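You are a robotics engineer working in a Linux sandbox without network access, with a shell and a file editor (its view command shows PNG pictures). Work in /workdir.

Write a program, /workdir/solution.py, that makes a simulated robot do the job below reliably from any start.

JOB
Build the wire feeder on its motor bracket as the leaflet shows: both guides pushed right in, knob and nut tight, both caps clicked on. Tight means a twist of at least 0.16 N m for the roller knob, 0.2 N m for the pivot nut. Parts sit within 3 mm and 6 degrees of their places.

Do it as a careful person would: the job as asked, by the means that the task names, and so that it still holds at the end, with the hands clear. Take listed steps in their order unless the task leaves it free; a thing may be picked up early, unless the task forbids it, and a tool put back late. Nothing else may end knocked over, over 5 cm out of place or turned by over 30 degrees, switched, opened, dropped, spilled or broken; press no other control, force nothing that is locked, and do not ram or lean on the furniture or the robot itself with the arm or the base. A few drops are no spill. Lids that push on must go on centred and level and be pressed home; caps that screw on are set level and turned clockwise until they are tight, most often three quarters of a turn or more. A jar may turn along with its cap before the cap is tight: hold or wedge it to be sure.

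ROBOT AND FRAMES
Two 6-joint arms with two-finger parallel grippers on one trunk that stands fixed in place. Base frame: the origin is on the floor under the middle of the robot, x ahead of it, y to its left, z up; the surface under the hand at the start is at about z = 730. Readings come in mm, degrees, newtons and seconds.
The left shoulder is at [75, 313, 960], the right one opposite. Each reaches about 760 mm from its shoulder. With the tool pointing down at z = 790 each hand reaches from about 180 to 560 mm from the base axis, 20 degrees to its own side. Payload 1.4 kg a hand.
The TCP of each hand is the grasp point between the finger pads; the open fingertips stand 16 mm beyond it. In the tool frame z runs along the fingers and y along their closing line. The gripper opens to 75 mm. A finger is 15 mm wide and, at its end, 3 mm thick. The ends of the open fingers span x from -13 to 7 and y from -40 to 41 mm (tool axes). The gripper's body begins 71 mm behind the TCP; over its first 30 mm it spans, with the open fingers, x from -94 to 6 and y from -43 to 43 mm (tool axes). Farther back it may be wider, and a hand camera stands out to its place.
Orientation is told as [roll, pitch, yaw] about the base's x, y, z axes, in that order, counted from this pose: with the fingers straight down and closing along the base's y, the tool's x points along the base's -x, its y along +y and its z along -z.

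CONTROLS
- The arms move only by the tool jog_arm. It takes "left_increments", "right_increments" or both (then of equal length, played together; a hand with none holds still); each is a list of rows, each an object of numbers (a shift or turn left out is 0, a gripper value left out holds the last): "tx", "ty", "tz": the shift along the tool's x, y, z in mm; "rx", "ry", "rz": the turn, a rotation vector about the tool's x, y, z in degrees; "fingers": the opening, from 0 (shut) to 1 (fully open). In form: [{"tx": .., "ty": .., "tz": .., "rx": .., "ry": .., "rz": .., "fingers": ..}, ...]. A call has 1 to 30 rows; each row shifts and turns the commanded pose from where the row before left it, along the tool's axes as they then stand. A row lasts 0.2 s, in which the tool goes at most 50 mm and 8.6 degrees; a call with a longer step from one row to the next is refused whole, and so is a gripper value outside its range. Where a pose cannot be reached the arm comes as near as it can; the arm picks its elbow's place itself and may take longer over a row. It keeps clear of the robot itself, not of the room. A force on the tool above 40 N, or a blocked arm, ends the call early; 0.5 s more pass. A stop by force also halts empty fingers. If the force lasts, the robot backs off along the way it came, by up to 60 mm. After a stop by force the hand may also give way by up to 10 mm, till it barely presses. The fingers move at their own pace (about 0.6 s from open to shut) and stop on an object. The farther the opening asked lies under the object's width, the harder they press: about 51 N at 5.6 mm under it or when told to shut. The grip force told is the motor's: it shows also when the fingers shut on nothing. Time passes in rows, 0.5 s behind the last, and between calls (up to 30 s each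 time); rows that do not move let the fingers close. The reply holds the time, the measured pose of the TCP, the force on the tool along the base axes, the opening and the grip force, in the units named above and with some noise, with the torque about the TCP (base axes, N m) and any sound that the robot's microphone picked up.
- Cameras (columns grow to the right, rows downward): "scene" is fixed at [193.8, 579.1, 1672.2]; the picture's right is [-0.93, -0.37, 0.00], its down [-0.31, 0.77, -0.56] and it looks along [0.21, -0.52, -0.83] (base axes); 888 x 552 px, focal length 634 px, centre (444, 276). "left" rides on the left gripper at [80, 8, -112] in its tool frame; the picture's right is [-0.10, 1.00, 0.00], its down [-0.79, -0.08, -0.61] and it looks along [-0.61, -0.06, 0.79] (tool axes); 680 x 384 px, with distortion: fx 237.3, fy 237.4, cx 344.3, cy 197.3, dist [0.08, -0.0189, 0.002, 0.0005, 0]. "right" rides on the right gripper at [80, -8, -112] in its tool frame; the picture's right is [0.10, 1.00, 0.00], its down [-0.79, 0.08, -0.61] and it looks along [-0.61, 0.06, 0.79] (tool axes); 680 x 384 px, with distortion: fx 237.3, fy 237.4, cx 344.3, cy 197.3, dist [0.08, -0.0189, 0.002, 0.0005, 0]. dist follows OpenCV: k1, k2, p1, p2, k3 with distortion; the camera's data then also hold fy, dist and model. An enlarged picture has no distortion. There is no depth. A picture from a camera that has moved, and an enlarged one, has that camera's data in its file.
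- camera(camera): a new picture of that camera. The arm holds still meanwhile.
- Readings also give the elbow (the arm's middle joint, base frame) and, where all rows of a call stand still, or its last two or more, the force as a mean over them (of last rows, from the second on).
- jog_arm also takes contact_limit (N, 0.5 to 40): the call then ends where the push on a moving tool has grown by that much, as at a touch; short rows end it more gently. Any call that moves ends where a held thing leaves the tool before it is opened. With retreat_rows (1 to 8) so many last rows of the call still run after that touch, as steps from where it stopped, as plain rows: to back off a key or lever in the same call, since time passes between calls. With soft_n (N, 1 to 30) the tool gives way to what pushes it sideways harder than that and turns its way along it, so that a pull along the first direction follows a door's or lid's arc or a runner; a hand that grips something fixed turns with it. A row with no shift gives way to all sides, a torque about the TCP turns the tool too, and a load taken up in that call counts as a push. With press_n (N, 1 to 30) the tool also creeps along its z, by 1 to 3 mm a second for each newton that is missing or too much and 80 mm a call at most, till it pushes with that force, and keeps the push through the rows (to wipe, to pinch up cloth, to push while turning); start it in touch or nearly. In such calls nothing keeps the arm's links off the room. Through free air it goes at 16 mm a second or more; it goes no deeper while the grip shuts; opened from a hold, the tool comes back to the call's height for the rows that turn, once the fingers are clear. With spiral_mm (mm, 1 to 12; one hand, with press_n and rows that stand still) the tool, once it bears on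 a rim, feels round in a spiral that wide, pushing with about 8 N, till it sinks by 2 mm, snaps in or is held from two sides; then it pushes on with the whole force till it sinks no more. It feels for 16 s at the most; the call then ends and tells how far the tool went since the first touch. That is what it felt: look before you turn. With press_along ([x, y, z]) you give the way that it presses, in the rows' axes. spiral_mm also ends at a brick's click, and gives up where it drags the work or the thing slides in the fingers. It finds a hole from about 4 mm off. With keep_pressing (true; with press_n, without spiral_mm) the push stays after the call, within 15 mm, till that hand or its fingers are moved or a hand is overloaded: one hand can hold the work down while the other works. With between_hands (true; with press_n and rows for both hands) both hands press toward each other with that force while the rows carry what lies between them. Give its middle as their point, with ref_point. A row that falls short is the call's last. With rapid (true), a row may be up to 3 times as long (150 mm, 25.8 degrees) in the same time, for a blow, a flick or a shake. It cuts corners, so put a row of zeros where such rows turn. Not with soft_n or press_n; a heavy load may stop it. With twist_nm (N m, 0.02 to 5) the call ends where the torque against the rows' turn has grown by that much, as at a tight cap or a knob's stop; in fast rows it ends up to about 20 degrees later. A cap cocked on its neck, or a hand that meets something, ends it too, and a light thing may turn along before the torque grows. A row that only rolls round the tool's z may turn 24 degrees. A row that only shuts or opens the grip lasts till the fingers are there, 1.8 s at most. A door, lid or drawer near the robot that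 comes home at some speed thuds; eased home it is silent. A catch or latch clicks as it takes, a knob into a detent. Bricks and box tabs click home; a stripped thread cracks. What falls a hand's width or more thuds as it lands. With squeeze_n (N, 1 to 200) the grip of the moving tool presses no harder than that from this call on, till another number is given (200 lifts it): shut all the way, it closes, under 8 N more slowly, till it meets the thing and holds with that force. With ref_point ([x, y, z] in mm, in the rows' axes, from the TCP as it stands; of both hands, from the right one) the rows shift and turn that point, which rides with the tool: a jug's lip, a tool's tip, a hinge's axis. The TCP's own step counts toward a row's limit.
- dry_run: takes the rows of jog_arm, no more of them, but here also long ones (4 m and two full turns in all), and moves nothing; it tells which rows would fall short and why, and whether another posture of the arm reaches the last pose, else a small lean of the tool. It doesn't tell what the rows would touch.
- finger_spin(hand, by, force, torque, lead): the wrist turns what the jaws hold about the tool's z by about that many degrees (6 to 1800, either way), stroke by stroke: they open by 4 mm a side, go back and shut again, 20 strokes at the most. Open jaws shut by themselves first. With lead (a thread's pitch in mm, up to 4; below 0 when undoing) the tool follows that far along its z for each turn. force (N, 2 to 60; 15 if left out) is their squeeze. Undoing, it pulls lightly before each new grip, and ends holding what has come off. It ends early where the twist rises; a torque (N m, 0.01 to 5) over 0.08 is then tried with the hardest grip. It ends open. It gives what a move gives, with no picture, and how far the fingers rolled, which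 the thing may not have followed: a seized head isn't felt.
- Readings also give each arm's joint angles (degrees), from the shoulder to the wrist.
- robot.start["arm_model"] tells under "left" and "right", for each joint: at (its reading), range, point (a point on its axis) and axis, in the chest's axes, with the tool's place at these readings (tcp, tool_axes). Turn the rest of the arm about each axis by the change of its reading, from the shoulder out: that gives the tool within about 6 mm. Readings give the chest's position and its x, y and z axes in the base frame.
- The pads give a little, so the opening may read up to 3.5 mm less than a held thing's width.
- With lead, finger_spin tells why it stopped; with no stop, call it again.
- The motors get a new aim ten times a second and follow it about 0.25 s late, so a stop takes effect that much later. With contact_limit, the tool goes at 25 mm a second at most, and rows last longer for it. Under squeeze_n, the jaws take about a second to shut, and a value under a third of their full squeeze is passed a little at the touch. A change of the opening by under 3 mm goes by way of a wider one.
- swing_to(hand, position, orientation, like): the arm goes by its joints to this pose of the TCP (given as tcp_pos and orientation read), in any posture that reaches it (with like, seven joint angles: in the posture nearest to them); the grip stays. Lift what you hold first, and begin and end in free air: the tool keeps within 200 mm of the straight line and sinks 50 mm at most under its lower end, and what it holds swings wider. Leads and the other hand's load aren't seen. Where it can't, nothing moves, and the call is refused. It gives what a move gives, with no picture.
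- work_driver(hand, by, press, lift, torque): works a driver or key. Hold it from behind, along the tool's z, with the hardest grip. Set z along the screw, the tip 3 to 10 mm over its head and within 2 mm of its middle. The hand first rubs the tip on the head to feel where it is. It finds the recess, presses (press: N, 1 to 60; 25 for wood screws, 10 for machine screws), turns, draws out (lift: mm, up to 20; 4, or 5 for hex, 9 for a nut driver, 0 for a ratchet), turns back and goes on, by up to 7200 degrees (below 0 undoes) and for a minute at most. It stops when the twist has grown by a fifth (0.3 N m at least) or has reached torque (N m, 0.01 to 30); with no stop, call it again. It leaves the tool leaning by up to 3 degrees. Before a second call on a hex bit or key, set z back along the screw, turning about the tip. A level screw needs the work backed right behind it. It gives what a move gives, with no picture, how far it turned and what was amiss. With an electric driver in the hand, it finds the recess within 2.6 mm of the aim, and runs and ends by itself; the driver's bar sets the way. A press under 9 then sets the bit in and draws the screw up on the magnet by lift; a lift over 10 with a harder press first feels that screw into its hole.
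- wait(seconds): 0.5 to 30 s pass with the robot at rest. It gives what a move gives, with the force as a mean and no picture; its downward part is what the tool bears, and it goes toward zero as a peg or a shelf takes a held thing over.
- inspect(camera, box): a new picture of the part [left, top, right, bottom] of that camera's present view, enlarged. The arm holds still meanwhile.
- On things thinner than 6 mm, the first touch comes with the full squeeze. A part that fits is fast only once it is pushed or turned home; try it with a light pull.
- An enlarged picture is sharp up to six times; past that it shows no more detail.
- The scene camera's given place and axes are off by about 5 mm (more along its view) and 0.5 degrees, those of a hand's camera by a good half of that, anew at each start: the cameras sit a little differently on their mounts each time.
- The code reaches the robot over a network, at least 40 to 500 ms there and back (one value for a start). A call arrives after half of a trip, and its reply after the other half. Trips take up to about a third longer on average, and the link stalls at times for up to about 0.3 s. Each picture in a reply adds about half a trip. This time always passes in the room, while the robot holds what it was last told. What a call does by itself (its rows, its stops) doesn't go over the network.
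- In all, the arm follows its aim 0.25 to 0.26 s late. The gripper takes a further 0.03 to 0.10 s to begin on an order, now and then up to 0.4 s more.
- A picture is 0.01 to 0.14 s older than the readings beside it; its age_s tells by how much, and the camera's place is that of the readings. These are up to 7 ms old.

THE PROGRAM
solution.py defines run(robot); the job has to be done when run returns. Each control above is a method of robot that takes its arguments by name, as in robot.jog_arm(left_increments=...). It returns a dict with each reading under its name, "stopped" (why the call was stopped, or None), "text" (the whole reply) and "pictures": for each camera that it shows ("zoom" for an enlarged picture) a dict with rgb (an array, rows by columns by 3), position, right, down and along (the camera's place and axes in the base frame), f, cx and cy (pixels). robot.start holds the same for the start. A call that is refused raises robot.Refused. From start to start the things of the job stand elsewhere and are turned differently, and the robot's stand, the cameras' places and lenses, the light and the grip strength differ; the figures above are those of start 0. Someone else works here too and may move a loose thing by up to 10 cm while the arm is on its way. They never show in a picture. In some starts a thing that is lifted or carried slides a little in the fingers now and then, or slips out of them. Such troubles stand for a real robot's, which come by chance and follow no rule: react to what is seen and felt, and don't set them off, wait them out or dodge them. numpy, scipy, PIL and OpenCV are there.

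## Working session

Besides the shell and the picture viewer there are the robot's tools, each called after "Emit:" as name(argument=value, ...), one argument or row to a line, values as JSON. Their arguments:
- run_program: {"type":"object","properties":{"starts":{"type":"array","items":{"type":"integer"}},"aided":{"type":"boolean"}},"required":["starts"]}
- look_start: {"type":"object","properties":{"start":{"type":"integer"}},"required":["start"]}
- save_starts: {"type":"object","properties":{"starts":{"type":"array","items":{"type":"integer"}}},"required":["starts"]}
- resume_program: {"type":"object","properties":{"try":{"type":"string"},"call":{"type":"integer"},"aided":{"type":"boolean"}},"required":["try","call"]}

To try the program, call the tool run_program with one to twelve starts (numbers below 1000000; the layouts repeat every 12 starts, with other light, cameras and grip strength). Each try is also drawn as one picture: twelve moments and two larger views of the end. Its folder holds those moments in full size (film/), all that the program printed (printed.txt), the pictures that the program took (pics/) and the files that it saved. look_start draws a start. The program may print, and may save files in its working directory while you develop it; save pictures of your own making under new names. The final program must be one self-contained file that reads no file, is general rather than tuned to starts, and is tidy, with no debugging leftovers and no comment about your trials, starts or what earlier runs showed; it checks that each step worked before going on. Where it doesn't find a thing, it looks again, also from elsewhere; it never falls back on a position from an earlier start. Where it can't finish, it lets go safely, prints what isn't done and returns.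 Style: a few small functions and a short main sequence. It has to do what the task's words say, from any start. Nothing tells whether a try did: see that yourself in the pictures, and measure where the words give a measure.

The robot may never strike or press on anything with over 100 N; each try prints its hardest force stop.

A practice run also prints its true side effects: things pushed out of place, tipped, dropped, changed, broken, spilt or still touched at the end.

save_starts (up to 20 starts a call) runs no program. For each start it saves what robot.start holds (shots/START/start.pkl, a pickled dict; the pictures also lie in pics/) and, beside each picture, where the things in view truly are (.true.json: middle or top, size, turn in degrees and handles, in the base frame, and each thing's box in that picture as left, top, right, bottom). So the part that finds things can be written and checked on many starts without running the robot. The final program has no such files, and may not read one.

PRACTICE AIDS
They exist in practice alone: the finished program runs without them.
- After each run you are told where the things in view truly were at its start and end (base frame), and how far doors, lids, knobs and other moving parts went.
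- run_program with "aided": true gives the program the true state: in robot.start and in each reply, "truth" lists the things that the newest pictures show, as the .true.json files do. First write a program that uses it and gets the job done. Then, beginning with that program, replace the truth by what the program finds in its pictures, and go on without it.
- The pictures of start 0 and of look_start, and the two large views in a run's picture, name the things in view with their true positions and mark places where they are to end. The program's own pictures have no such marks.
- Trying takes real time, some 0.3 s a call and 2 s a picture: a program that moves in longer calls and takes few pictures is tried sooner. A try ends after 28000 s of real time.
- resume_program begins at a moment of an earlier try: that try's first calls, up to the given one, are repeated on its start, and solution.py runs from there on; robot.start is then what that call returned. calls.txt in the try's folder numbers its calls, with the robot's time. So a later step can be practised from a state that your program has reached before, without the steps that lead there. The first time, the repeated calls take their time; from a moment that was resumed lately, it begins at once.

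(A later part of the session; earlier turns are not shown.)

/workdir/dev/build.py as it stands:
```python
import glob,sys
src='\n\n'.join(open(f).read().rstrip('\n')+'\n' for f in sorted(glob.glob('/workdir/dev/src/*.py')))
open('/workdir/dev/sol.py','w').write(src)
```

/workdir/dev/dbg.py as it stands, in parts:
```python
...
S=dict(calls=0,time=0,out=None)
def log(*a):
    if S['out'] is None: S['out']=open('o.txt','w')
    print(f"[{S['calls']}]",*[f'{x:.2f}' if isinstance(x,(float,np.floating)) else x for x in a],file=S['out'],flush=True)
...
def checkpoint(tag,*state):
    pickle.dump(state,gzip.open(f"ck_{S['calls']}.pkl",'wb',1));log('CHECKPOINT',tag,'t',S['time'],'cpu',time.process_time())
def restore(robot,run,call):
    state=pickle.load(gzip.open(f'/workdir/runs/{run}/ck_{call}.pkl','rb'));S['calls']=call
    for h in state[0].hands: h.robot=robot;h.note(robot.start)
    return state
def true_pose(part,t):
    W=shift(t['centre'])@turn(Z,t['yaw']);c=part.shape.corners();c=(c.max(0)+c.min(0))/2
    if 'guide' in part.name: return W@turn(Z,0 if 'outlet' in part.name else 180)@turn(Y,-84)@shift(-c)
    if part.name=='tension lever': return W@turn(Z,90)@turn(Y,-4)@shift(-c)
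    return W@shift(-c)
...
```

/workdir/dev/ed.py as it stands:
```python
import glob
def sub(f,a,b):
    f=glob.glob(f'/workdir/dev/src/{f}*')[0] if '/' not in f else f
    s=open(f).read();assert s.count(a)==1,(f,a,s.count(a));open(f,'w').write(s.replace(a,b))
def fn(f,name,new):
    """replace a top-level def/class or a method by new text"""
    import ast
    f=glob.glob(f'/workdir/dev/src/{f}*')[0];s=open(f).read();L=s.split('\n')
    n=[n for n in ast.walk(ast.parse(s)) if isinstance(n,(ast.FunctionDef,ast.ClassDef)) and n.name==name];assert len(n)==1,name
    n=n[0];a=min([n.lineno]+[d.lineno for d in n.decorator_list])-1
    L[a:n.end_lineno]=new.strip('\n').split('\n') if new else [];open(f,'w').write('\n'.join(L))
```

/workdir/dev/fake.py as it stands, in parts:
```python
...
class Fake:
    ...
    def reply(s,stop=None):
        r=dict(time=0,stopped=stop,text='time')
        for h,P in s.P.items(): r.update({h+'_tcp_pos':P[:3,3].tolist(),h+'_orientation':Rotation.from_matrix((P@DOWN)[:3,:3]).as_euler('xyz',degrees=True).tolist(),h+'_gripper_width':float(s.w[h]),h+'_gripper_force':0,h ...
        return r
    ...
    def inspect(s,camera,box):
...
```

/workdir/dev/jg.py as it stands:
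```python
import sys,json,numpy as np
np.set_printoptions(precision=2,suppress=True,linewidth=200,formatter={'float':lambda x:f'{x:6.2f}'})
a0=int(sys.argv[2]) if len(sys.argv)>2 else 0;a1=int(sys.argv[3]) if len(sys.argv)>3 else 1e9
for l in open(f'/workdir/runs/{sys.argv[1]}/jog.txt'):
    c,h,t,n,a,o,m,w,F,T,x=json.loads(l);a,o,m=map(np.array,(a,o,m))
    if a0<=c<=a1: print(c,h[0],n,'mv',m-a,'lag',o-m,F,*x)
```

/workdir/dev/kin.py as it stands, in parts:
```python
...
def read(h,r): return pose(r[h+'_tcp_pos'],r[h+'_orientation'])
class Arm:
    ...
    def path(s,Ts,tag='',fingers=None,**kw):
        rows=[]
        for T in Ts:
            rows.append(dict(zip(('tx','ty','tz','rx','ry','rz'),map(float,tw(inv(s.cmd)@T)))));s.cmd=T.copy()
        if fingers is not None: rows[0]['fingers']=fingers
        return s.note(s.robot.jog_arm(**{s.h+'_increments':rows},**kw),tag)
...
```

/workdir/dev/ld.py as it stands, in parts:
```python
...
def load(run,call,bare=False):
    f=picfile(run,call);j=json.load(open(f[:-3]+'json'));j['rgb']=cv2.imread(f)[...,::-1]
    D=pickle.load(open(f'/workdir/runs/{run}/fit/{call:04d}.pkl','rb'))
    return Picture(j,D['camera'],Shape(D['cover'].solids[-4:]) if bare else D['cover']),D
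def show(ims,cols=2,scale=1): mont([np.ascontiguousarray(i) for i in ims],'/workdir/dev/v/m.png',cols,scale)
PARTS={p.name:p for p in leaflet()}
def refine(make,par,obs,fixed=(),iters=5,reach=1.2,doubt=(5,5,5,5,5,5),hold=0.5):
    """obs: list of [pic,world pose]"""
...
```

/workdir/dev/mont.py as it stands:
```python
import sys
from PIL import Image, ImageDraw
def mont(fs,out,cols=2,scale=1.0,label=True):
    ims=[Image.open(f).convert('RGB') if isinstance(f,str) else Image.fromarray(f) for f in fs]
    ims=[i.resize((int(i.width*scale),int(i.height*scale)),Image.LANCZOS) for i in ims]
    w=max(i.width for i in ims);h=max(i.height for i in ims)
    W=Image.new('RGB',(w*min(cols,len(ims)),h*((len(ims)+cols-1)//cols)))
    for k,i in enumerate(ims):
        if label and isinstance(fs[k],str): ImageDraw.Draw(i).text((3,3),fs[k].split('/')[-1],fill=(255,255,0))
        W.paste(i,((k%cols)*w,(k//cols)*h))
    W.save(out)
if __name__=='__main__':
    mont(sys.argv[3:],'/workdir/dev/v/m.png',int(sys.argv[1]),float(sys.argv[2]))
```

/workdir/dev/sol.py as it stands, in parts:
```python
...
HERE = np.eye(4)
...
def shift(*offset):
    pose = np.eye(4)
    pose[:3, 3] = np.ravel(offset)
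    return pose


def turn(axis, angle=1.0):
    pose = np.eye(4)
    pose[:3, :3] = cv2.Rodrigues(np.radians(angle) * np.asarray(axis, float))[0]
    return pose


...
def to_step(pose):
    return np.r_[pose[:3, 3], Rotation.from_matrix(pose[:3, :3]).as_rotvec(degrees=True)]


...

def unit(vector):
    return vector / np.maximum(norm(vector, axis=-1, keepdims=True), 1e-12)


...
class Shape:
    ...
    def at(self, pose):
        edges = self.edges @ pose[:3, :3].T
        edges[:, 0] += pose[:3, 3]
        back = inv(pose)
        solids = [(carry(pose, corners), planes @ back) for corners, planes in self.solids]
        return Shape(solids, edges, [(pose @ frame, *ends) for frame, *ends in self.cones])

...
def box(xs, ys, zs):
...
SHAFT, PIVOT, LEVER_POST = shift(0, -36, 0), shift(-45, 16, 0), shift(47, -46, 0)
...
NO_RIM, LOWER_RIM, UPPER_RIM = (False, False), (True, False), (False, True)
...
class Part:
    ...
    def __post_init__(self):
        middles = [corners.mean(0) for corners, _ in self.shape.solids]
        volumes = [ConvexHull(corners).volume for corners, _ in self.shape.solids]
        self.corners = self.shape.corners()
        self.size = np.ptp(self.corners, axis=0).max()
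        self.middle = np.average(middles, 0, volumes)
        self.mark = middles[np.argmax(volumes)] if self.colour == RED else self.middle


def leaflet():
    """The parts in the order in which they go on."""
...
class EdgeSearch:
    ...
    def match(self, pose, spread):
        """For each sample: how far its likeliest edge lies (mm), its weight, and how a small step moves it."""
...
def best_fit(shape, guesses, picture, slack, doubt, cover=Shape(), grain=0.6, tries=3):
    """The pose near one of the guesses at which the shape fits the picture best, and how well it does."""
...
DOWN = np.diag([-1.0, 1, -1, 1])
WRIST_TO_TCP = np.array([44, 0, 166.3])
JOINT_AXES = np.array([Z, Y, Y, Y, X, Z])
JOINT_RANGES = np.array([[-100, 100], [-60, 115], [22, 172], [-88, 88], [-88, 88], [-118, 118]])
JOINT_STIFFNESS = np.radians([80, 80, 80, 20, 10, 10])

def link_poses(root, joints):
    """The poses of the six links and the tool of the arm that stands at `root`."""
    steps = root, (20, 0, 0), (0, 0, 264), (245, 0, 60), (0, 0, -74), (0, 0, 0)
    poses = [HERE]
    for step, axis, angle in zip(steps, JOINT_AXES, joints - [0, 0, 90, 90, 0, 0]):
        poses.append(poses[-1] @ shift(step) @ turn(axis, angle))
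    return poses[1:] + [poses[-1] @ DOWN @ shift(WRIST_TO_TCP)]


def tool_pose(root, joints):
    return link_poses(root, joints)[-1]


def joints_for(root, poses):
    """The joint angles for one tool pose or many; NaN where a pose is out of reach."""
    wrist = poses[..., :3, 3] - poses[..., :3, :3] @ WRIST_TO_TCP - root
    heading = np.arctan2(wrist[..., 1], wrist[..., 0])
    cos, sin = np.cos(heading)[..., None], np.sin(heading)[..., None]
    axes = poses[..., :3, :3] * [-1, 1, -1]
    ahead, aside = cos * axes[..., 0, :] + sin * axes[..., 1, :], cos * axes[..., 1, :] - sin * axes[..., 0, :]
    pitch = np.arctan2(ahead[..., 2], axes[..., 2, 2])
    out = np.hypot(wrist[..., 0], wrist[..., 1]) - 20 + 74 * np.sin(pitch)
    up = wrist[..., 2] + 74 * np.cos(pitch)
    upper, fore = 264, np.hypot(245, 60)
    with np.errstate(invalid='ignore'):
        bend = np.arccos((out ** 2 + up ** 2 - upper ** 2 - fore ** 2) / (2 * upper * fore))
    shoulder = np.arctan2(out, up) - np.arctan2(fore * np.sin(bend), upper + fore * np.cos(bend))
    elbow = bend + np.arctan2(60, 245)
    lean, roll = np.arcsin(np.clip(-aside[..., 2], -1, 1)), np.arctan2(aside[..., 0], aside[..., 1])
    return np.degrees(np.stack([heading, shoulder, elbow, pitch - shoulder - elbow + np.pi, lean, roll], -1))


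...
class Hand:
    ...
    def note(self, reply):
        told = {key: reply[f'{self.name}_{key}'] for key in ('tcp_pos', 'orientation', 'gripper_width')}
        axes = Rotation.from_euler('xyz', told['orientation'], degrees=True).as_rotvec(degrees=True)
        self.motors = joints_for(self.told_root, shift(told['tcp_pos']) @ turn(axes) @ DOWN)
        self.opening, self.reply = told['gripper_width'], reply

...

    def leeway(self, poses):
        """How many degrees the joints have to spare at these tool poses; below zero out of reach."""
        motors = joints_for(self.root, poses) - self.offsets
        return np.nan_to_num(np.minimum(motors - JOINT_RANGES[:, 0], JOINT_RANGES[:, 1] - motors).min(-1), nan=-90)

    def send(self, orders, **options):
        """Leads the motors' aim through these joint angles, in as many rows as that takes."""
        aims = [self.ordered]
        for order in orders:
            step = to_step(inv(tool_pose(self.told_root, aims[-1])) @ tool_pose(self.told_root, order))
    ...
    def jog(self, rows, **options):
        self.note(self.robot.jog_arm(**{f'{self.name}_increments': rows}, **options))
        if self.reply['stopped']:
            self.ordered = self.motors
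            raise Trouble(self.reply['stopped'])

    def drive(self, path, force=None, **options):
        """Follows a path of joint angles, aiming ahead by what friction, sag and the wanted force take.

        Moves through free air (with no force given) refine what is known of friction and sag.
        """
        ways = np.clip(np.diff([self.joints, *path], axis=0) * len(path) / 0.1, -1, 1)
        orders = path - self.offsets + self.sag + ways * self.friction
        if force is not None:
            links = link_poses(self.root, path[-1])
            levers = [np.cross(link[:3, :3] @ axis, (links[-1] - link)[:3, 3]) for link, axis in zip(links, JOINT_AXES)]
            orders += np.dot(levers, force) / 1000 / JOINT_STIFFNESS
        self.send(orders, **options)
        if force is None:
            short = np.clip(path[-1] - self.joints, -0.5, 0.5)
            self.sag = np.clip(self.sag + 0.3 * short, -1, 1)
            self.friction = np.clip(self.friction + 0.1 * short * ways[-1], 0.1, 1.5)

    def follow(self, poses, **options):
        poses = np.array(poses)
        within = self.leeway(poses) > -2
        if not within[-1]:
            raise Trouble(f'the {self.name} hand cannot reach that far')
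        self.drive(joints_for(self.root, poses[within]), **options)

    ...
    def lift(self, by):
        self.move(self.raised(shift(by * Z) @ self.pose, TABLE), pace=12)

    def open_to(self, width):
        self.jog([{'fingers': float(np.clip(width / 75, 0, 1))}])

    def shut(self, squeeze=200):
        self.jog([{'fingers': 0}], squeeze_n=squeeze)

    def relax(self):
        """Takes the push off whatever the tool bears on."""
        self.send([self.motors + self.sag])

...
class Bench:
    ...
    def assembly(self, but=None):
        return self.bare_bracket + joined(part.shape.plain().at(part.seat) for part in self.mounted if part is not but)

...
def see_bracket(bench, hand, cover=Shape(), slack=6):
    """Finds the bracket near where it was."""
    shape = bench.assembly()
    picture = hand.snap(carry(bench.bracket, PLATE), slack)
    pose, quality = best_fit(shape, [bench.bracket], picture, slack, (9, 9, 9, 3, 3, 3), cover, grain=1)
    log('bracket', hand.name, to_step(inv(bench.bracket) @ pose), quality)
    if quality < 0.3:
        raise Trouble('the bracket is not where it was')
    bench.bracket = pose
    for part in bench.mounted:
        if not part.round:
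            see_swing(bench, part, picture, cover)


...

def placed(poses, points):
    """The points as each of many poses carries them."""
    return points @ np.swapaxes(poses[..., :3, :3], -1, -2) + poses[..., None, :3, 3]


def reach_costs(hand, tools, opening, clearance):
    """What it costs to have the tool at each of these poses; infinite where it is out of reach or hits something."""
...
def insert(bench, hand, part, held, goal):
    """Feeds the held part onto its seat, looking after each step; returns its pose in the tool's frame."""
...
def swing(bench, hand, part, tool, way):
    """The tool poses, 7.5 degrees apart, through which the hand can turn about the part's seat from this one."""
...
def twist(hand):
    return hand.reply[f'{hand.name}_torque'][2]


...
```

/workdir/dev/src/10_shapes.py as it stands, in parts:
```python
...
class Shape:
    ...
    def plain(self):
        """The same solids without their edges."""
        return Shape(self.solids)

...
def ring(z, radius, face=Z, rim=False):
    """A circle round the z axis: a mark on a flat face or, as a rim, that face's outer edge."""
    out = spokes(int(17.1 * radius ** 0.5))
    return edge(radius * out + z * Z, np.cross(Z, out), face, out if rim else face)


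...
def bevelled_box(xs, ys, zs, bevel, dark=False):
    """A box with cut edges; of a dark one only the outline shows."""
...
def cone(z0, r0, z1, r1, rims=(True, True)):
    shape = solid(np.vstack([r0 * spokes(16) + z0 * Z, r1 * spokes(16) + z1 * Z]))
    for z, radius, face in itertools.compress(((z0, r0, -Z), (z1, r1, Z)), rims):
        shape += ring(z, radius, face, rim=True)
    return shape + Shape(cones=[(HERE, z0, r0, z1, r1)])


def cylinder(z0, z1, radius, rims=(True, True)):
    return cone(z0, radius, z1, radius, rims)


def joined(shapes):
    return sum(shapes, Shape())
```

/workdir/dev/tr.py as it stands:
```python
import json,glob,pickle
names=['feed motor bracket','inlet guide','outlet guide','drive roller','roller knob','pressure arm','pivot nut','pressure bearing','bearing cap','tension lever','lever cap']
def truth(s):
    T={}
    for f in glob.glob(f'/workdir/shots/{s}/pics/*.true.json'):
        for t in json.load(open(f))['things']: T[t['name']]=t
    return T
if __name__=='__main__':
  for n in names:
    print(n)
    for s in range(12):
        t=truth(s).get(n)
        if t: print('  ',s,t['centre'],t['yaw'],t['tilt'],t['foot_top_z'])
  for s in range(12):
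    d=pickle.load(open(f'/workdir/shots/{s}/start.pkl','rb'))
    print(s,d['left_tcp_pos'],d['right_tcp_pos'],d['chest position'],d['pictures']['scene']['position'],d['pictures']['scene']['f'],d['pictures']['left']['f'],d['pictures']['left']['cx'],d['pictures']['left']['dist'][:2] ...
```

View /workdir/dev/v/m.png

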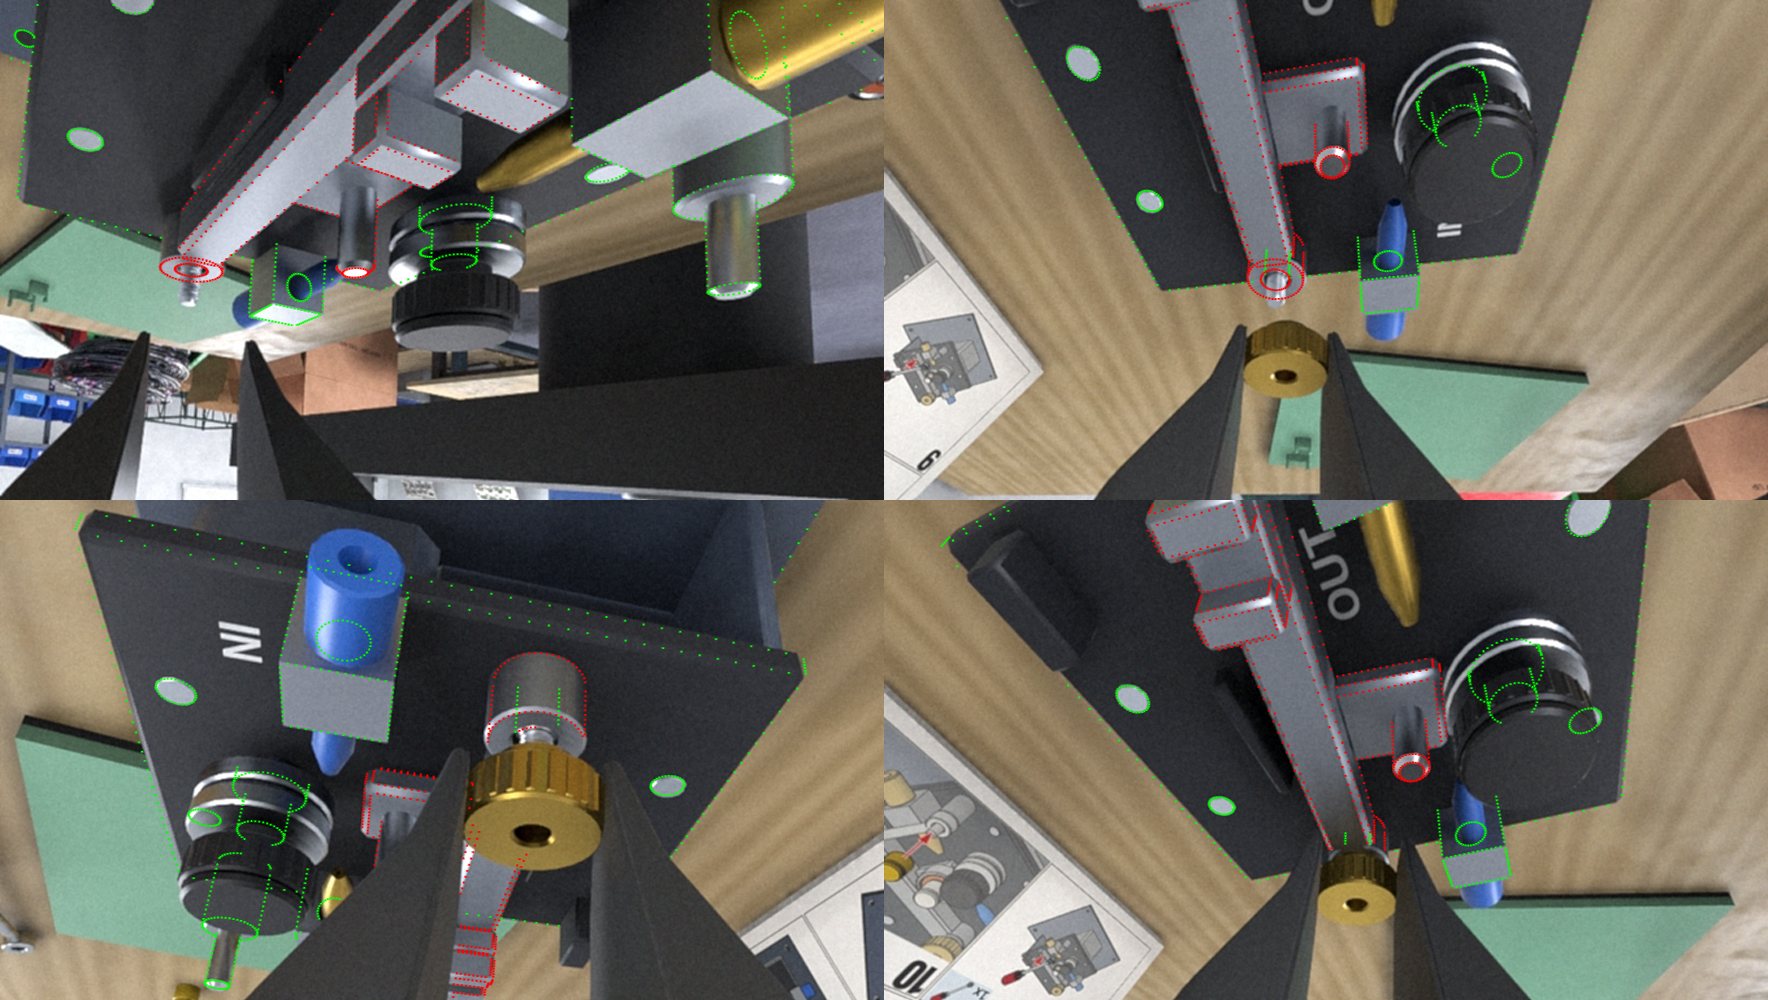

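```bash
cd /workdir/dev; python3 - <<'E'
from ed import *
fn('20_','bracket_shape','''
def bracket_shape():
    """The motor bracket; its origin lies on the table under its middle, and x runs from IN to OUT."""
    base = bevelled_box((-85, 85), (-80, 80), (0, 3.5), 0.5, dark=True)
    base += joined(ring(4, 3.33).at(shift(x, y, 0)) for x in (-74, 74) for y in (-68, 68))
    stand = box((-28, 28), (-64, -8), (4, 58)) + box((-55, 57), (59, 63), (4, 58))
    plate = bevelled_box((-59.93, 59.93), (-64.93, 64.93), (58, 65.8), 1.63, dark=True)
    plate += joined(ring(66, 3.87).at(shift(x, y, 0)) for x, y in ((-24, -54), (24, -54), (-20, 52), (20, 52)))
    stops = box((-15, 20), (25, 29), (65, 74)) + box((37, 57), (46, 54), (65, 80))
    block = box((43.9, 60.1), (-9.06, 9.06), (63, 85))
    block += (ring(43.9, 4.35, -Z) + ring(60.1, 4.35)).at(shift(0, 0, 78) @ turn(Y, 90))
    blocks = joined(block.at(shift(0, -20, 0) @ turn(Z, angle)) for angle in (0, 180))
    shaft = cylinder(66, 71, 7.95, UPPER_RIM) + cylinder(72, 81.6, 4.9, UPPER_RIM) + cylinder(82, 93.5, 3).plain()
    pivot = cylinder(66, 79, 3.9, NO_RIM) + cylinder(79, 89.5, 3).plain()
    post = cylinder(66, 85.1, 6.95) + cone(85.1, 6.95, 86.1, 6.1, UPPER_RIM)
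    post += cylinder(86, 100.85, 2.9, UPPER_RIM) + cone(100.85, 2.9, 102.1, 1.9, UPPER_RIM)
    posts = shaft.at(SHAFT) + pivot.at(PIVOT) + post.at(LEVER_POST)
    return base + stand.plain() + plate + stops.plain() + blocks + posts
''')
E
python3 build.py; sed -i "s/if bare else D\['cover'\])/if bare else Shape(D['cover'].solids))/" ld.py
cat >> ld.py <<'E'
import re,inspect
def lines(run): return [(int(m[1]),m[2]) for l in open(f'/workdir/runs/{run}/o.txt') if (m:=re.match(r'\[(\d+)\] (.*)',l))]
def defaults(f): return {k:v.default for k,v in inspect.signature(f).parameters.items()}
BR=bracket_shape()
def pairs(runs,name,hmax):
    """(picture, seat pose, fitted pose) while the part is on its post"""
    out=[]
    for r in runs:
        cur=b=None
        for c,l in lines(r):
            if l.startswith('CHECKPOINT'): cur=[k for k in PARTS if k in l][0]
            if l.startswith('bracket'): b=c
            if cur and name in cur and (l.startswith('seated') or l.startswith('off ') and float(l.split(']')[1].split()[0])<hmax):
                try: p,D=load(r,b);p2,D2=load(r,b+1)
                except Exception: continue
                T,q=best_fit(BR,[D['T']],p,2,(3,)*6)
                out.append((p2,T@PARTS[cur].seat,D2['T'],r,b+1,l.startswith('seated')))
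    return out
E
cat > e3.py <<'E'
from ld import *
R=('025_start1','025_start9','025_start3','025_start6')
def guide(h0=.3,h1=15.2,r=7,h2=16,r2=6.3,hole=2.7,sr=4,s0=-29,t0=-38,tr=1.7):
    head = cylinder(h0,h1,r) + cone(h1,r,h2,r2, NO_RIM) + ring(h2,hole)
    return head + cylinder(s0,h0,sr, NO_RIM) + cone(t0,tr,s0,sr, LOWER_RIM)
for n in ('inlet','outlet'):
    P=pairs(R,n,1.45);par=defaults(guide)
    obs=[[p,S,(.001,)*6] for p,S,T,*_ in P]
    for k in range(2): refine(guide,par,obs,reach=.8)
    for p,S,T,*w in P[::2]:
        T2,q=best_fit(guide(**par),[T],p,2,(4,.5,4,.5,5,.001));T2=inv(S)@T2;T=inv(S)@T;print(w,T[:3,3],T2[:3,3],T2[:2,2]*57,q)
E
python3 e3.py
```

```text
rms,q [0.13 0.36] h0=-0.11 h1=15.73 r=6.98 h2=16.32 r2=6.30 hole=2.90 sr=4.06 s0=-29.49 t0=-36.74 tr=1.77
rms,q [0.13 0.36] h0=-0.15 h1=15.77 r=6.97 h2=16.33 r2=6.30 hole=2.95 sr=4.06 s0=-29.52 t0=-36.66 tr=1.80
['025_start1', 113, False] [-0.79 -0.44 -0.37] [-0.64 -0.43 -0.75] [-0.13  0.43] 0.7202347377714937
['025_start1', 119, False] [-0.69 -0.48 -0.41] [-0.59 -0.46 -0.85] [0.19 0.31] 0.7254670857349171
['025_start1', 125, False] [ 0.1  -0.38 -0.33] [ 0.13 -0.37 -0.87] [0.11 0.67] 0.7231159239583542
['025_start9', 118, False] [-0.79  0.55 -0.35] [-0.61  0.52 -0.62] [-0.18  0.39] 0.6150190114248248
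['025_start9', 124, False] [-0.75  0.52 -0.38] [-0.54  0.5  -0.6 ] [-0.09  0.3 ] 0.6336623713119395
['025_start9', 130, False] [-0.53 -0.04 -0.38] [-0.31 -0.06 -0.59] [-0.16  0.72] 0.6572177446989691
['025_start9', 138, True] [-0.95  0.37  0.14] [-0.73  0.41 -0.07] [-0.55  2.94] 0.8574358910725047
['025_start3', 132, False] [-0.51  0.66  0.09] [-0.31  0.66 -0.3 ] [-0.15  0.24] 0.7337754815296248
['025_start3', 138, False] [-0.48  0.66  0.09] [-0.32  0.67 -0.33] [-0.21  0.37] 0.7380231590535767
['025_start6', 127, False] [-0.25  0.08  0.2 ] [-0.14  0.11 -0.27] [-0.44  0.5 ] 0.6888485377435819
['025_start6', 133, False] [-0.3   0.16  0.15] [-0.22  0.17 -0.34] [0.03 0.25] 0.6961017753185433
['025_start6', 139, False] [-0.21  0.25  0.2 ] [-0.17  0.25 -0.34] [0.12 0.4 ] 0.7062786301393248
rms,q [0.13 0.34] h0=0.30 h1=15.33 r=6.93 h2=16.56 r2=5.41 hole=2.67 sr=3.85 s0=-29.95 t0=-37.78 tr=1.07
rms,q [0.13 0.36] h0=0.37 h1=15.42 r=6.84 h2=16.64 r2=4.92 hole=2.67 sr=3.77 s0=-29.51 t0=-37.75 tr=0.83
['025_start1', 177, False] [ 0.94  0.8  -0.05] [ 0.79  0.77 -0.35] [1.58 0.26] 0.5304073531397252
['025_start1', 183, False] [ 1.04  0.68 -0.47] [ 0.87  0.65 -0.75] [ 1.52 -0.05] 0.5415663847583
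['025_start9', 191, False] [ 0.91 -0.11  0.65] [0.56 0.12 0.37] [-0.91  0.23] 0.42706219241414833
['025_start9', 201, True] [0.59 0.18 0.32] [-0.17  0.17 -0.11] [-0.04  0.01] 0.7989394813214642
```

```bash
cd /workdir/dev; cat > e3.py <<'E'
from ld import *
R=('025_start1','025_start9')
for n,h in (('drive',8),('knob',7),('nut',7)):
    for p,S,T,*w in pairs(R,n,h)[::2]:
        T=inv(S)@T;print(n,w,T[:3,3],T[:2,2]*57,unit((inv(S)@p.camera)[:3,3]))
E
python3 e3.py
```

```text
drive ['025_start1', 218, False] [-0.22 -0.36  5.38] [-0.23 -0.06] [0.43 0.16 0.89]
drive ['025_start1', 224, False] [-0.03 -0.33  0.48] [-0.4   0.03] [0.44 0.16 0.88]
drive ['025_start1', 232, True] [-0.22 -0.41 -0.24] [-0.06 -0.11] [0.38 0.15 0.91]
drive ['025_start9', 223, False] [-0.8   1.19 -1.52] [ 2.16 -2.06] [ 0.2  -0.3   0.93]
drive ['025_start9', 229, False] [-0.56  1.51 -1.46] [ 0.91 -0.77] [ 0.18 -0.27  0.95]
drive ['025_start9', 237, True] [ 0.15  0.21 -0.28] [ 0.21 -0.08] [ 0.16 -0.23  0.96]
knob ['025_start1', 253, False] [-0.06  0.06  5.87] [-0.48 -0.31] [0.47 0.17 0.87]
knob ['025_start1', 260, True] [-0.18  0.14  6.2 ] [ 0.1  -0.06] [-0.5   0.02  0.87]
knob ['025_start1', 278, True] [-0.34  0.18  5.13] [ 0.2  -0.12] [-0.51  0.01  0.86]
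knob ['025_start1', 296, True] [-0.5   0.04  4.1 ] [ 0.29 -0.24] [-0.5  -0.01  0.86]
knob ['025_start1', 314, True] [-0.43  0.04  2.76] [ 0.25 -0.1 ] [-0.51 -0.01  0.86]
knob ['025_start1', 332, True] [-0.39 -0.07  1.49] [ 0.19 -0.06] [-0.51 -0.01  0.86]
knob ['025_start1', 349, True] [-0.14 -0.04  0.71] [-0.14  0.07] [-0.46 -0.05  0.89]
knob ['025_start9', 275, False] [-0.01  0.09  5.89] [-0.34  0.43] [ 0.42 -0.34  0.84]
knob ['025_start9', 288, True] [-0.04  0.06  5.25] [ 0.47 -0.18] [-0.55 -0.06  0.83]
knob ['025_start9', 306, True] [0.04 0.01 3.88] [ 0.46 -0.06] [-0.56 -0.06  0.83]
knob ['025_start9', 323, True] [ 0.02 -0.01  3.16] [-0.44  0.02] [0.45 0.29 0.84]
knob ['025_start9', 340, True] [-0.16 -0.03  2.29] [ 0.47 -0.01] [-0.56 -0.09  0.82]
knob ['025_start9', 357, True] [-0.08 -0.1   1.2 ] [-0.38  0.02] [0.42 0.38 0.82]
knob ['025_start9', 373, True] [-0.16 -0.05  0.42] [0.4  0.28] [-0.4  -0.4   0.82]
nut ['025_start1', 431, False] [-1.34  0.28  5.14] [ 0.23 -0.02] [ 0.76 -0.15  0.64]
nut ['025_start1', 438, True] [-0.16 -0.05  5.54] [0.33 0.04] [-0.77 -0.15  0.62]
nut ['025_start1', 452, True] [-0.59 -0.17  4.69] [0.37 0.14] [-0.75 -0.16  0.64]
nut ['025_start1', 466, True] [-0.44 -0.11  3.42] [0.25 0.09] [-0.76 -0.15  0.63]
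nut ['025_start1', 480, True] [-0.5  -0.15  2.33] [0.35 0.03] [-0.75 -0.16  0.64]
nut ['025_start1', 494, True] [-0.46 -0.12  1.13] [0.32 0.02] [-0.77 -0.15  0.62]
nut ['025_start1', 508, True] [-0.25 -0.13  0.04] [0.32 0.22] [-0.77 -0.16  0.62]
nut ['025_start1', 553, True] [-0.28  0.08 -0.26] [-0.13  0.14] [ 0.83 -0.15  0.54]
```

```bash
cd /workdir; dev/lg runs/025_start9 260 | grep -A32 'CHECKPOINT roller knob' | grep -v 'plan\|loose' | tail -16; python3 dev/jg.py 025_start1 337 347;  python3 dev/jg.py 025_start1 504 522; python3 dev/jg.py 025_start1 545 558
```

```text
[329] stroke None 0.13 26.00
[331] seated roller knob [-0.15 -0.02  3.02 -0.19  0.1   0.  ] 0.71
[338] stroke None 0.01 25.70
[340] seated roller knob [-0.1   0.02  2.23  0.04  0.3   0.  ] 0.73
[347] stroke None 0.08 26.10
[349] seated roller knob [-0.15 -0.01  1.84 -0.08  0.27 -0.  ] 0.73
[355] SAID ['stopped in row 5 (right hand): the torque grew by the amount asked; the commanded pose is now the measured one']
[355] stroke stopped in row 5 (right hand): the torque grew by the amount asked; the commanded pose is now the measured one -0.07 25.90
[357] seated roller knob [-0.04 -0.04  1.5  -0.08 -0.33 -0.  ] 0.68
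[363] stroke None 0.09 26.10
[365] seated roller knob [-0.15  0.12  0.95  0.11  0.55  0.  ] 0.71
[371] SAID ['stopped in row 27 (right hand): the torque grew by the amount asked; the commanded pose is now the measured one']
[371] stroke stopped in row 27 (right hand): the torque grew by the amount asked; the commanded pose is now the measured one -0.15 25.60
[373] seated roller knob [-0.17 -0.05  0.53 -0.18  0.34  0.  ] 0.79
[384] tighten [0.   0.27 0.35 0.3  0.28 0.28 0.36 0.31 0.35 0.52 0.71]
[389] seated roller knob [0.01 0.12 0.34 0.04 0.16 0.  ] 0.77
337 r 1 mv [ -0.08  -0.01   0.00  -0.21  -0.04   0.48] lag [ -0.84  -0.01   1.10  -2.12  -0.47   0.84] [-0.6, 2.0, 0.0]
338 r 30 mv [-10.71   1.69  -2.41   0.89  -2.87 -205.10] lag [ -0.45   0.31   1.44  -1.77   0.74  -1.23] [0.5, -1.6, 1.3]
339 r 1 mv [  0.07  -1.17   1.90  -0.93   0.18  -7.25] lag [ -0.36   0.51   1.10  -1.30   0.61  -1.62] [4.6, -0.4, 1.3]
342 r 1 mv [  0.00   0.03  -0.02   0.09   0.03  -0.21] lag [ -0.37   0.48   1.12  -1.40   0.59  -1.41] [4.9, -0.5, 0.8]
343 r 1 mv [  0.00  -0.21   0.28  -0.21  -0.25   0.01] lag [ -0.31   0.68   1.64  -1.41  -0.43  -1.39] [6.3, 2.0, 0.3]
344 r 1 mv [  0.07  -0.34   0.55  -0.12   0.13  -0.97] lag [ -0.14   0.84   1.37   0.16  -0.15  -1.97] [10.5, 1.8, 0.6]
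345 r 1 mv [ -0.08   0.07  -0.12  -0.06  -0.03   0.28] lag [ -0.45   0.57   0.70  -0.94   0.01   0.40] [3.6, 0.3, -0.6]
346 r 1 mv [ -0.01   0.03  -0.02   0.09   0.03   0.01] lag [ -0.44   0.54   0.72  -1.03  -0.01   0.39] [2.3, -0.1, -1.0]
347 r 3 mv [ -0.10  -2.19  -2.94   6.30  -0.08  -0.04] lag [ -0.43  -0.17   0.24  -1.34   0.06   0.72] [0.4, 0.0, -3.4]
504 r 30 mv [ -6.77   0.28   0.27   1.20  40.44 218.96] lag [ -0.73   1.51  -0.26  -0.24  -0.48   1.67] [-7.0, -3.0, 0.4]
505 r 1 mv [ -0.04   0.57  -0.99  -0.23   0.20   0.64] lag [ -0.69   0.94   0.73  -0.00  -0.68   1.03] [-0.3, -0.2, 0.5]
506 r 30 mv [  6.34  -0.24   0.72  -0.61 -42.16 -218.43] lag [ -0.84   1.41   1.30  -0.61   0.90  -0.61] [-7.7, -5.5, 1.1]
509 r 1 mv [ -0.01   0.07  -0.17   0.13   0.01  -0.09] lag [ -0.82   1.35   1.47  -0.74   0.89  -0.52] [-1.3, -1.3, 3.1]
510 r 1 mv [ -0.09  -0.01  -0.19   0.07  -0.04   0.13] lag [ -0.80   0.33   1.04  -1.04  -0.12   0.70] [1.5, 1.9, -0.3]
511 r 1 mv [  0.05   0.05  -0.03   0.08  -0.07  -0.18] lag [ -0.86   0.28   1.07  -1.11  -0.05   0.88] [2.1, 0.9, -0.4]
512 r 30 mv [ -6.29   0.58  -0.88   1.39  42.14 219.09] lag [ -0.62   0.64   1.34  -1.09  -0.47   1.25] [-8.0, -2.5, 0.0]
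513 r 1 mv [  0.07   0.13  -0.64   0.06  -0.06   0.14] lag [ -0.69   0.51   1.98  -1.14  -0.41   1.11] [3.9, 2.3, 1.6]
514 r 30 mv [  0.62 -15.23  27.66 -35.37  -5.76 -67.86] lag [  0.00   0.00   0.00   0.00   0.00   0.00] [1.2, -1.3, 0.7] stopped in row 12 (right hand): the torque grew by the amount asked; the commanded pose is now the measured one
517 r 1 mv [ -0.09   0.02  -0.03   0.01  -0.00  -0.01] lag [  0.09  -0.02   0.03  -0.01   0.00   0.01] [1.8, 0.3, 0.7]
518 r 1 mv [ -0.31  -0.35   0.74  -0.82  -0.01  -0.38] lag [ -0.35   0.33   1.56  -1.16  -1.13  -0.96] [7.5, 3.4, 4.8]
519 r 1 mv [  0.01  -0.29   0.60  -0.74  -0.14  -1.14] lag [ -0.21   0.38   1.40  -1.02  -1.37  -1.40] [2.7, 1.4, 5.2]
520 r 1 mv [  0.05   0.03   0.03  -0.22  -0.31  -1.22] lag [ -0.19   0.47   1.46  -1.37  -1.45  -1.75] [2.9, 1.1, 6.5]
521 r 1 mv [ -0.01  -0.57   1.05  -1.25  -0.24  -1.67] lag [ -0.11   0.48   1.16  -0.69  -1.60  -1.65] [-0.7, 0.5, 3.9]
522 r 1 mv [  0.02   0.09  -0.02   0.02  -0.19  -1.03] lag [ -0.05   1.47   1.02  -0.02  -1.82  -2.19] [-2.3, -0.6, 5.4]
545 r 1 mv [  0.12   0.12  -0.08   0.12  -0.31  -1.04] lag [  0.08   1.99   1.00   0.23  -2.13  -2.80] [-0.1, -0.6, 7.7]
546 r 1 mv [  0.19  -0.13   0.11   0.05  -0.77  -2.04] lag [  0.01   1.23   0.95   0.13  -1.91  -2.27] [-3.8, -1.4, 5.0]
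547 r 1 mv [ -0.22  -0.08   0.13  -0.23   0.32   0.29] lag [ -0.66   0.25   0.87  -0.77  -0.46   0.49] [0.1, 2.7, 4.4]
548 r 1 mv [  0.17  -0.01  -0.26  -0.02   0.85  -0.16] lag [ -0.82   0.26   1.13  -0.75  -1.30   0.65] [-0.7, 0.5, -0.5]
549 r 16 mv [ -2.78  17.90 -30.70  42.20  17.95 110.37] lag [  0.07   0.77  -0.59   0.27  -1.25   0.64] [-8.2, -1.9, -1.3]
550 r 1 mv [  0.02   0.22  -0.47   0.32   0.20  -0.73] lag [  0.06   0.55  -0.12  -0.05  -1.45   1.37] [-0.1, 0.8, 2.6]
551 r 9 mv [  0.25 -12.88  24.46 -34.43  -1.03 -56.35] lag [  0.04  -0.45   1.22   0.45  -2.04  -0.74] [5.8, 2.4, 1.5]
554 r 1 mv [ -0.38  -0.05   0.21  -0.28   0.54   0.21] lag [ -0.34   0.14   0.64  -0.57  -0.83   0.43] [-1.2, 0.5, 2.4]
555 r 1 mv [ -0.00   0.03   0.10  -0.14  -0.01   0.18] lag [ -0.34   0.11   0.54  -0.43  -0.82   0.24] [0.6, 2.2, 0.7]
556 r 8 mv [  0.03  13.35 -25.53  35.72  -0.03  56.81] lag [  0.29   0.54  -0.52   0.13  -1.29   0.14] [-8.3, -3.4, 0.6]
557 r 1 mv [  0.27   0.17  -0.87   0.36   1.32  -0.55] lag [  0.01   0.37   0.35  -0.23  -2.60   0.69] [4.8, 2.3, 2.8]
558 r 30 mv [  5.84  -8.98  17.73 -26.26 -49.45 -182.95] lag [  0.00   0.00   0.00   0.00   0.00   0.00] [3.0, 1.2, -0.5] stopped in row 27 (right hand): the held thing left the tool; the commanded pose is now the measured one
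```

```bash
cd /workdir/dev; python3 - <<'E'
from ed import *
sub('40_','''JOINT_AXES = np.array([Z, Y, Y, Y, X, Z])
''','''UPPER_ARM, FOREARM, FOREARM_BEND, WRIST_LINK = 264, np.hypot(245, 60), np.arctan2(60, 245), 74
PLATFORM_MIDDLE, PLATFORM_HALF_SIZE, PLATFORM_MARGIN = np.array([0, 0, 823]), np.array([130, 600, 29]), 43
HAND_CORNERS = np.array([(x, side * y, z) for side in (-1, 1)
                         for x, y, z in ((0, 46, 4), (88, 8, -127), (-90, 55, -68), (-54, 0, -205), (4, 54, -58))])
''')
fn('40_','link_poses','')
fn('40_','tool_pose','''
def tool_pose(root, joints):
    """The tool's pose, for one set of joint angles or many, of the arm that stands at `root`."""
    heading, shoulder, elbow, wrist, lean, roll = np.radians(np.nan_to_num(joints)).reshape(-1, 6).T
    pitch = shoulder + elbow + wrist - np.pi
    reach = (20j + UPPER_ARM * np.exp(1j * shoulder) + FOREARM * np.exp(1j * (shoulder + elbow - FOREARM_BEND))
             - WRIST_LINK * np.exp(1j * pitch))
    poses = np.tile(HERE, (len(pitch), 1, 1))
    poses[:, :3, 3] = root + np.c_[reach.imag * np.cos(heading), reach.imag * np.sin(heading), reach.real]
    poses[:, :3, :3] = (Rotation.from_euler('ZYX', np.c_[heading, pitch, lean])
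                        * Rotation.from_rotvec(np.outer(roll, Z))).as_matrix()
    return (poses @ DOWN @ shift(WRIST_TO_TCP)).reshape(*np.shape(joints)[:-1], 4, 4)
''')
sub('40_','''- 20 + 74 * np.sin(pitch)
    up = wrist[..., 2] + 74 * np.cos(pitch)
    upper, fore = 264, np.hypot(245, 60)
''','''- 20 + WRIST_LINK * np.sin(pitch)
    up = wrist[..., 2] + WRIST_LINK * np.cos(pitch)
''')
sub('40_','upper ** 2 - fore ** 2) / (2 * upper * fore))','UPPER_ARM ** 2 - FOREARM ** 2) / (2 * UPPER_ARM * FOREARM))')
sub('40_','np.arctan2(fore * np.sin(bend), upper + fore * np.cos(bend))','np.arctan2(FOREARM * np.sin(bend), UPPER_ARM + FOREARM * np.cos(bend))')
sub('40_','bend + np.arctan2(60, 245)','bend + FOREARM_BEND')
fn('40_','leeway','''
    def leeway(self, poses):
        """What these tool poses leave to spare: degrees in the joints, or mm at the robot's own platform."""
        motors = joints_for(self.root, poses) - self.offsets
        corners = placed(tool_pose(self.told_root, motors), HAND_CORNERS)
        gap = norm(np.maximum(np.abs(corners - PLATFORM_MIDDLE) - PLATFORM_HALF_SIZE, 0), axis=-1).min(-1)
        spare = np.minimum(motors - JOINT_RANGES[:, 0], JOINT_RANGES[:, 1] - motors).min(-1)
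        return np.nan_to_num(np.minimum(spare, gap - PLATFORM_MARGIN), nan=-90)
''')
sub('40_','''            links = link_poses(self.root, path[-1])
            levers = [np.cross(link[:3, :3] @ axis, (links[-1] - link)[:3, 3]) for link, axis in zip(links, JOINT_AXES)]
            orders += np.dot(levers, force) / 1000 / JOINT_STIFFNESS''','''            nudged = tool_pose(self.root, path[-1] + np.eye(6)) - tool_pose(self.root, path[-1])
            orders += np.degrees(nudged[:, :3, 3]) @ force / 1000 / JOINT_STIFFNESS''')
fn('60_','placed','')
sub('00_','''def unit(''','''def placed(poses, points):
    """The points as each of many poses carries them."""
    return points @ np.swapaxes(poses[..., :3, :3], -1, -2) + poses[..., None, :3, 3]


def unit(''')
sub('20_','''        self.corners = self.shape.corners()''','''        self.home = self.seat
        self.corners = self.shape.corners()''')
fn('50_','see_swing','''
def swing_of(part):
    """How far the arm or the lever stands turned on its post, counterclockwise."""
    return to_step(inv(part.home) @ part.seat)[5]


def see_swing(bench, part, picture, cover):
    """Finds how the arm or the lever sits on its post, and moves the seats on it along."""
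    cover = cover + bench.assembly(but=part).at(bench.bracket)
    guesses = [bench.bracket @ part.home @ turn(Z, angle) for angle in [swing_of(part), *np.arange(-9, 5, 1.5)]]
    pose, quality = best_fit(part.shape, guesses, picture, 1, (1, 1, 1, 0.5, 0.5, 3), cover)
    log('swing', part.name, to_step(inv(bench.bracket @ part.home) @ pose), quality)
    if quality > 0.35:
        for other in bench.parts:
            if other is part or other.rides == part.name:
                other.seat = inv(bench.bracket) @ pose @ inv(part.home) @ other.home
''')
E
sed -i '/^$/N;/^\n$/N;/^\n\n$/D' src/*.py; python3 build.py
python3 - <<'E'
s=open('/workdir/dev/dbg.py').read()
a=s.index('def restore');b=s.index('def true_pose')
s=s[:a]+'''def restore(robot,run,call,ck=None):
    old=pickle.load(gzip.open(f'/workdir/runs/{run}/ck_{ck or call}.pkl','rb'));S['calls']=call;b=old[0]
    b.bare_bracket=bracket_shape();names=[p.name for p in b.mounted];new=leaflet()
    for p,q in zip(b.parts,new):
        q.pose,q.sure=p.pose,p.sure
        if hasattr(p,'home'): q.seat=p.seat@inv(p.home)@q.home
    b.parts=new;b.mounted=[p for p in new if p.name in names]
    for h in b.hands:
        h.robot=robot;h.note(robot.start)
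        for l in open(f'/workdir/runs/{run}/jog.txt'):
            j=json.loads(l)
            if j[0]<=call and j[1]==h.name: h.ordered=np.array(j[5])
    return b
def truth(robot,hand,*names):
    T={t['name']:t for t in robot.camera(camera=hand.name)['truth']}
    return [(n,T[n]['centre'],T[n]['yaw']) for n in names if n in T]
'''+s[b:]
open('/workdir/dev/dbg.py','w').write(s)
E
grep -n link_poses *.py | grep -v '^d0'; cat > /tmp/t.py <<'E'
import sys;sys.path.insert(0,'/workdir/dev')
from dbg import *
q=np.array([[10,20,100,30,10,40.],[-10,30,90,10,-20,-70]]);r=np.array([60,300,960.])
print(joints_for(r,tool_pose(r,q)),joints_for(r,tool_pose(r,q[0])))
t=time.time();[tool_pose(r,q[0]) for k in range(100)];print(time.time()-t);t=time.time();tool_pose(r,np.tile(q,(2000,1)));print(time.time()-t)
E
python3 /tmp/t.py
cat > ../solution.py <<'E'
import sys; sys.path.insert(0,'/workdir/dev')
from dbg import *
@guarded
def run(robot):
    b=restore(robot,'025_start1',504,404);h=b.hands[1];p=b.parts[5]
    see_bracket(b,h,slack=12)
    for k in range(2):
        h.shut();axis,tool=b.bracket@p.seat,h.pose;n=len(swing(b,h,p,tool,-1))*7.5-7.5
        a=0
        if k==0:
            h.follow([axis@turn(Z,-a)@inv(axis)@tool for a in range(0,121,6)],force=-2*Z);a=120
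        while a<n-3:
            a+=3;h.follow([axis@turn(Z,-a)@inv(axis)@tool],force=-2*Z)
            log(a,twist(h),h.reply['right_force'],h.ordered-h.motors,h.opening,[(t[1][2],t[2]) for t in truth(robot,h,'pivot nut','feed motor bracket','pressure arm')] if a%9==0 or twist(h)>.5 else '')
            if twist(h)>.95: break
        h.relax();h.open_to(37)
        if a<n-3: break
        h.follow([axis@turn(Z,-a)@inv(axis)@tool for a in np.linspace(a,0,30)])
    h.lift(30);b.mounted.append(p);see_bracket(b,h,slack=12)
    checkpoint('nut done',b)
E
```

```text
c2.py:13:    F=link_poses(side,q);ms=[(1,1.5,(0,0,132)),(2,1.0,(122,0,55)),(3,.45,(0,0,-55)),(4,.4,(0,0,-20)),(5,.7,(-10,0,-75))];t=np.zeros(6)
c3.py:10:                F=link_poses(side,q+x[:6]+g[:6]*gr+g[6:12]*np.clip(lag/.25,-1,1)+g[15:21]*np.tanh(gr/.05))
[[ 10.  20. 100.  30.  10.  40.]
 [-10.  30.  90.  10. -20. -70.]] [ 10.  20. 100.  30.  10.  40.]
0.006110429763793945
0.009021520614624023
```

Emit:
resume_program(
  try="025_start1",
  call=504,
  aided=true,
)

```text
start 1: the program ran to its end; ended at 1034 s after 100 calls; force stops 0; side effects: none; picture: runs/027_start1/film.png
truly, at the start (base frame, mm): feed motor bracket middle [463.0, -117.0, 781.0], turned -87.0 degrees; drive roller middle [236.0, -65.0, 736.0], turned -176.0 degrees; inlet guide middle [487.0, 124.0, 746.0], turned -164.0 degrees; outlet guide middle [456.0, -394.0, 746.0], turned 127.0 degrees; pressure arm middle [366.0, 235.0, 754.0], turned -159.0 degrees; pressure bearing middle [295.0, -183.0, 734.0], turned -86.0 degrees; tension lever middle [285.0, -379.0, 738.0], turned 5.0 degrees; roller knob middle [303.0, -70.0, 738.0], turned 81.0 degrees; pivot nut middle [493.0, 12.0, 737.0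], turned -4.0 degrees; bearing cap middle [257.0, -464.0, 736.0], turned -141.0 degrees; lever cap middle [369.0, -481.0, 736.0], turned -7.0 degrees; roller parts board middle [403.0, 154.0, 742.0], turned -103.0 degrees; lever parts board middle [423.0, -324.0, 742.0], turned -96.0 degrees
truly, at the end (base frame, mm): feed motor bracket middle [451.0, -134.0, 781.0], turned -92.0 degrees; drive roller middle [415.0, -132.0, 808.0], turned -74.0 degrees; inlet guide middle [433.0, -84.0, 807.0], turned 85.0 degrees; outlet guide middle [430.0, -182.0, 807.0], turned -92.0 degrees; pressure arm middle [456.0, -135.0, 810.0], turned -92.0 degrees; pressure bearing middle [295.0, -183.0, 734.0], turned -86.0 degrees; tension lever middle [285.0, -379.0, 738.0], turned 5.0 degrees; roller knob middle [415.0, -133.0, 823.0], turned 78.0 degrees; pivot nut middle [469.0, -90.0, 817.0], turned 0.0 degrees; bearing cap middle [257.0, -464.0, 736.0], turned -141.0 degrees; lever cap middle [369.0, -481.0, 736.0], turned -7.0 degrees; lever parts board middle [423.0, -324.0, 742.0], turned -96.0 degrees; wire feeder leaflet middle [739.0, -152.0, 863.0], turned -94.0 degrees; roller parts board middle [403.0, 154.0, 742.0], turned -103.0 degrees
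truly, parts that move: castor wheel turns from 0 (shut) to 360 (open) degrees: -0.1 at the start, -0.1 to -0.1 on the way, -0.1 at the end; castor fork turns from 0 (shut) to 360 (open) degrees: -1.6 at the start, -1.6 to -1.5 on the way, -1.5 at the end; castor fork turns from 0 (shut) to 360 (open) degrees: -1.5 at the start, -1.5 to -1.5 on the way, -1.5 at the end; castor fork turns from 0 (shut) to 360 (open) degrees: -1.6 at the start, -1.6 to -1.6 on the way, -1.6 at the end
```

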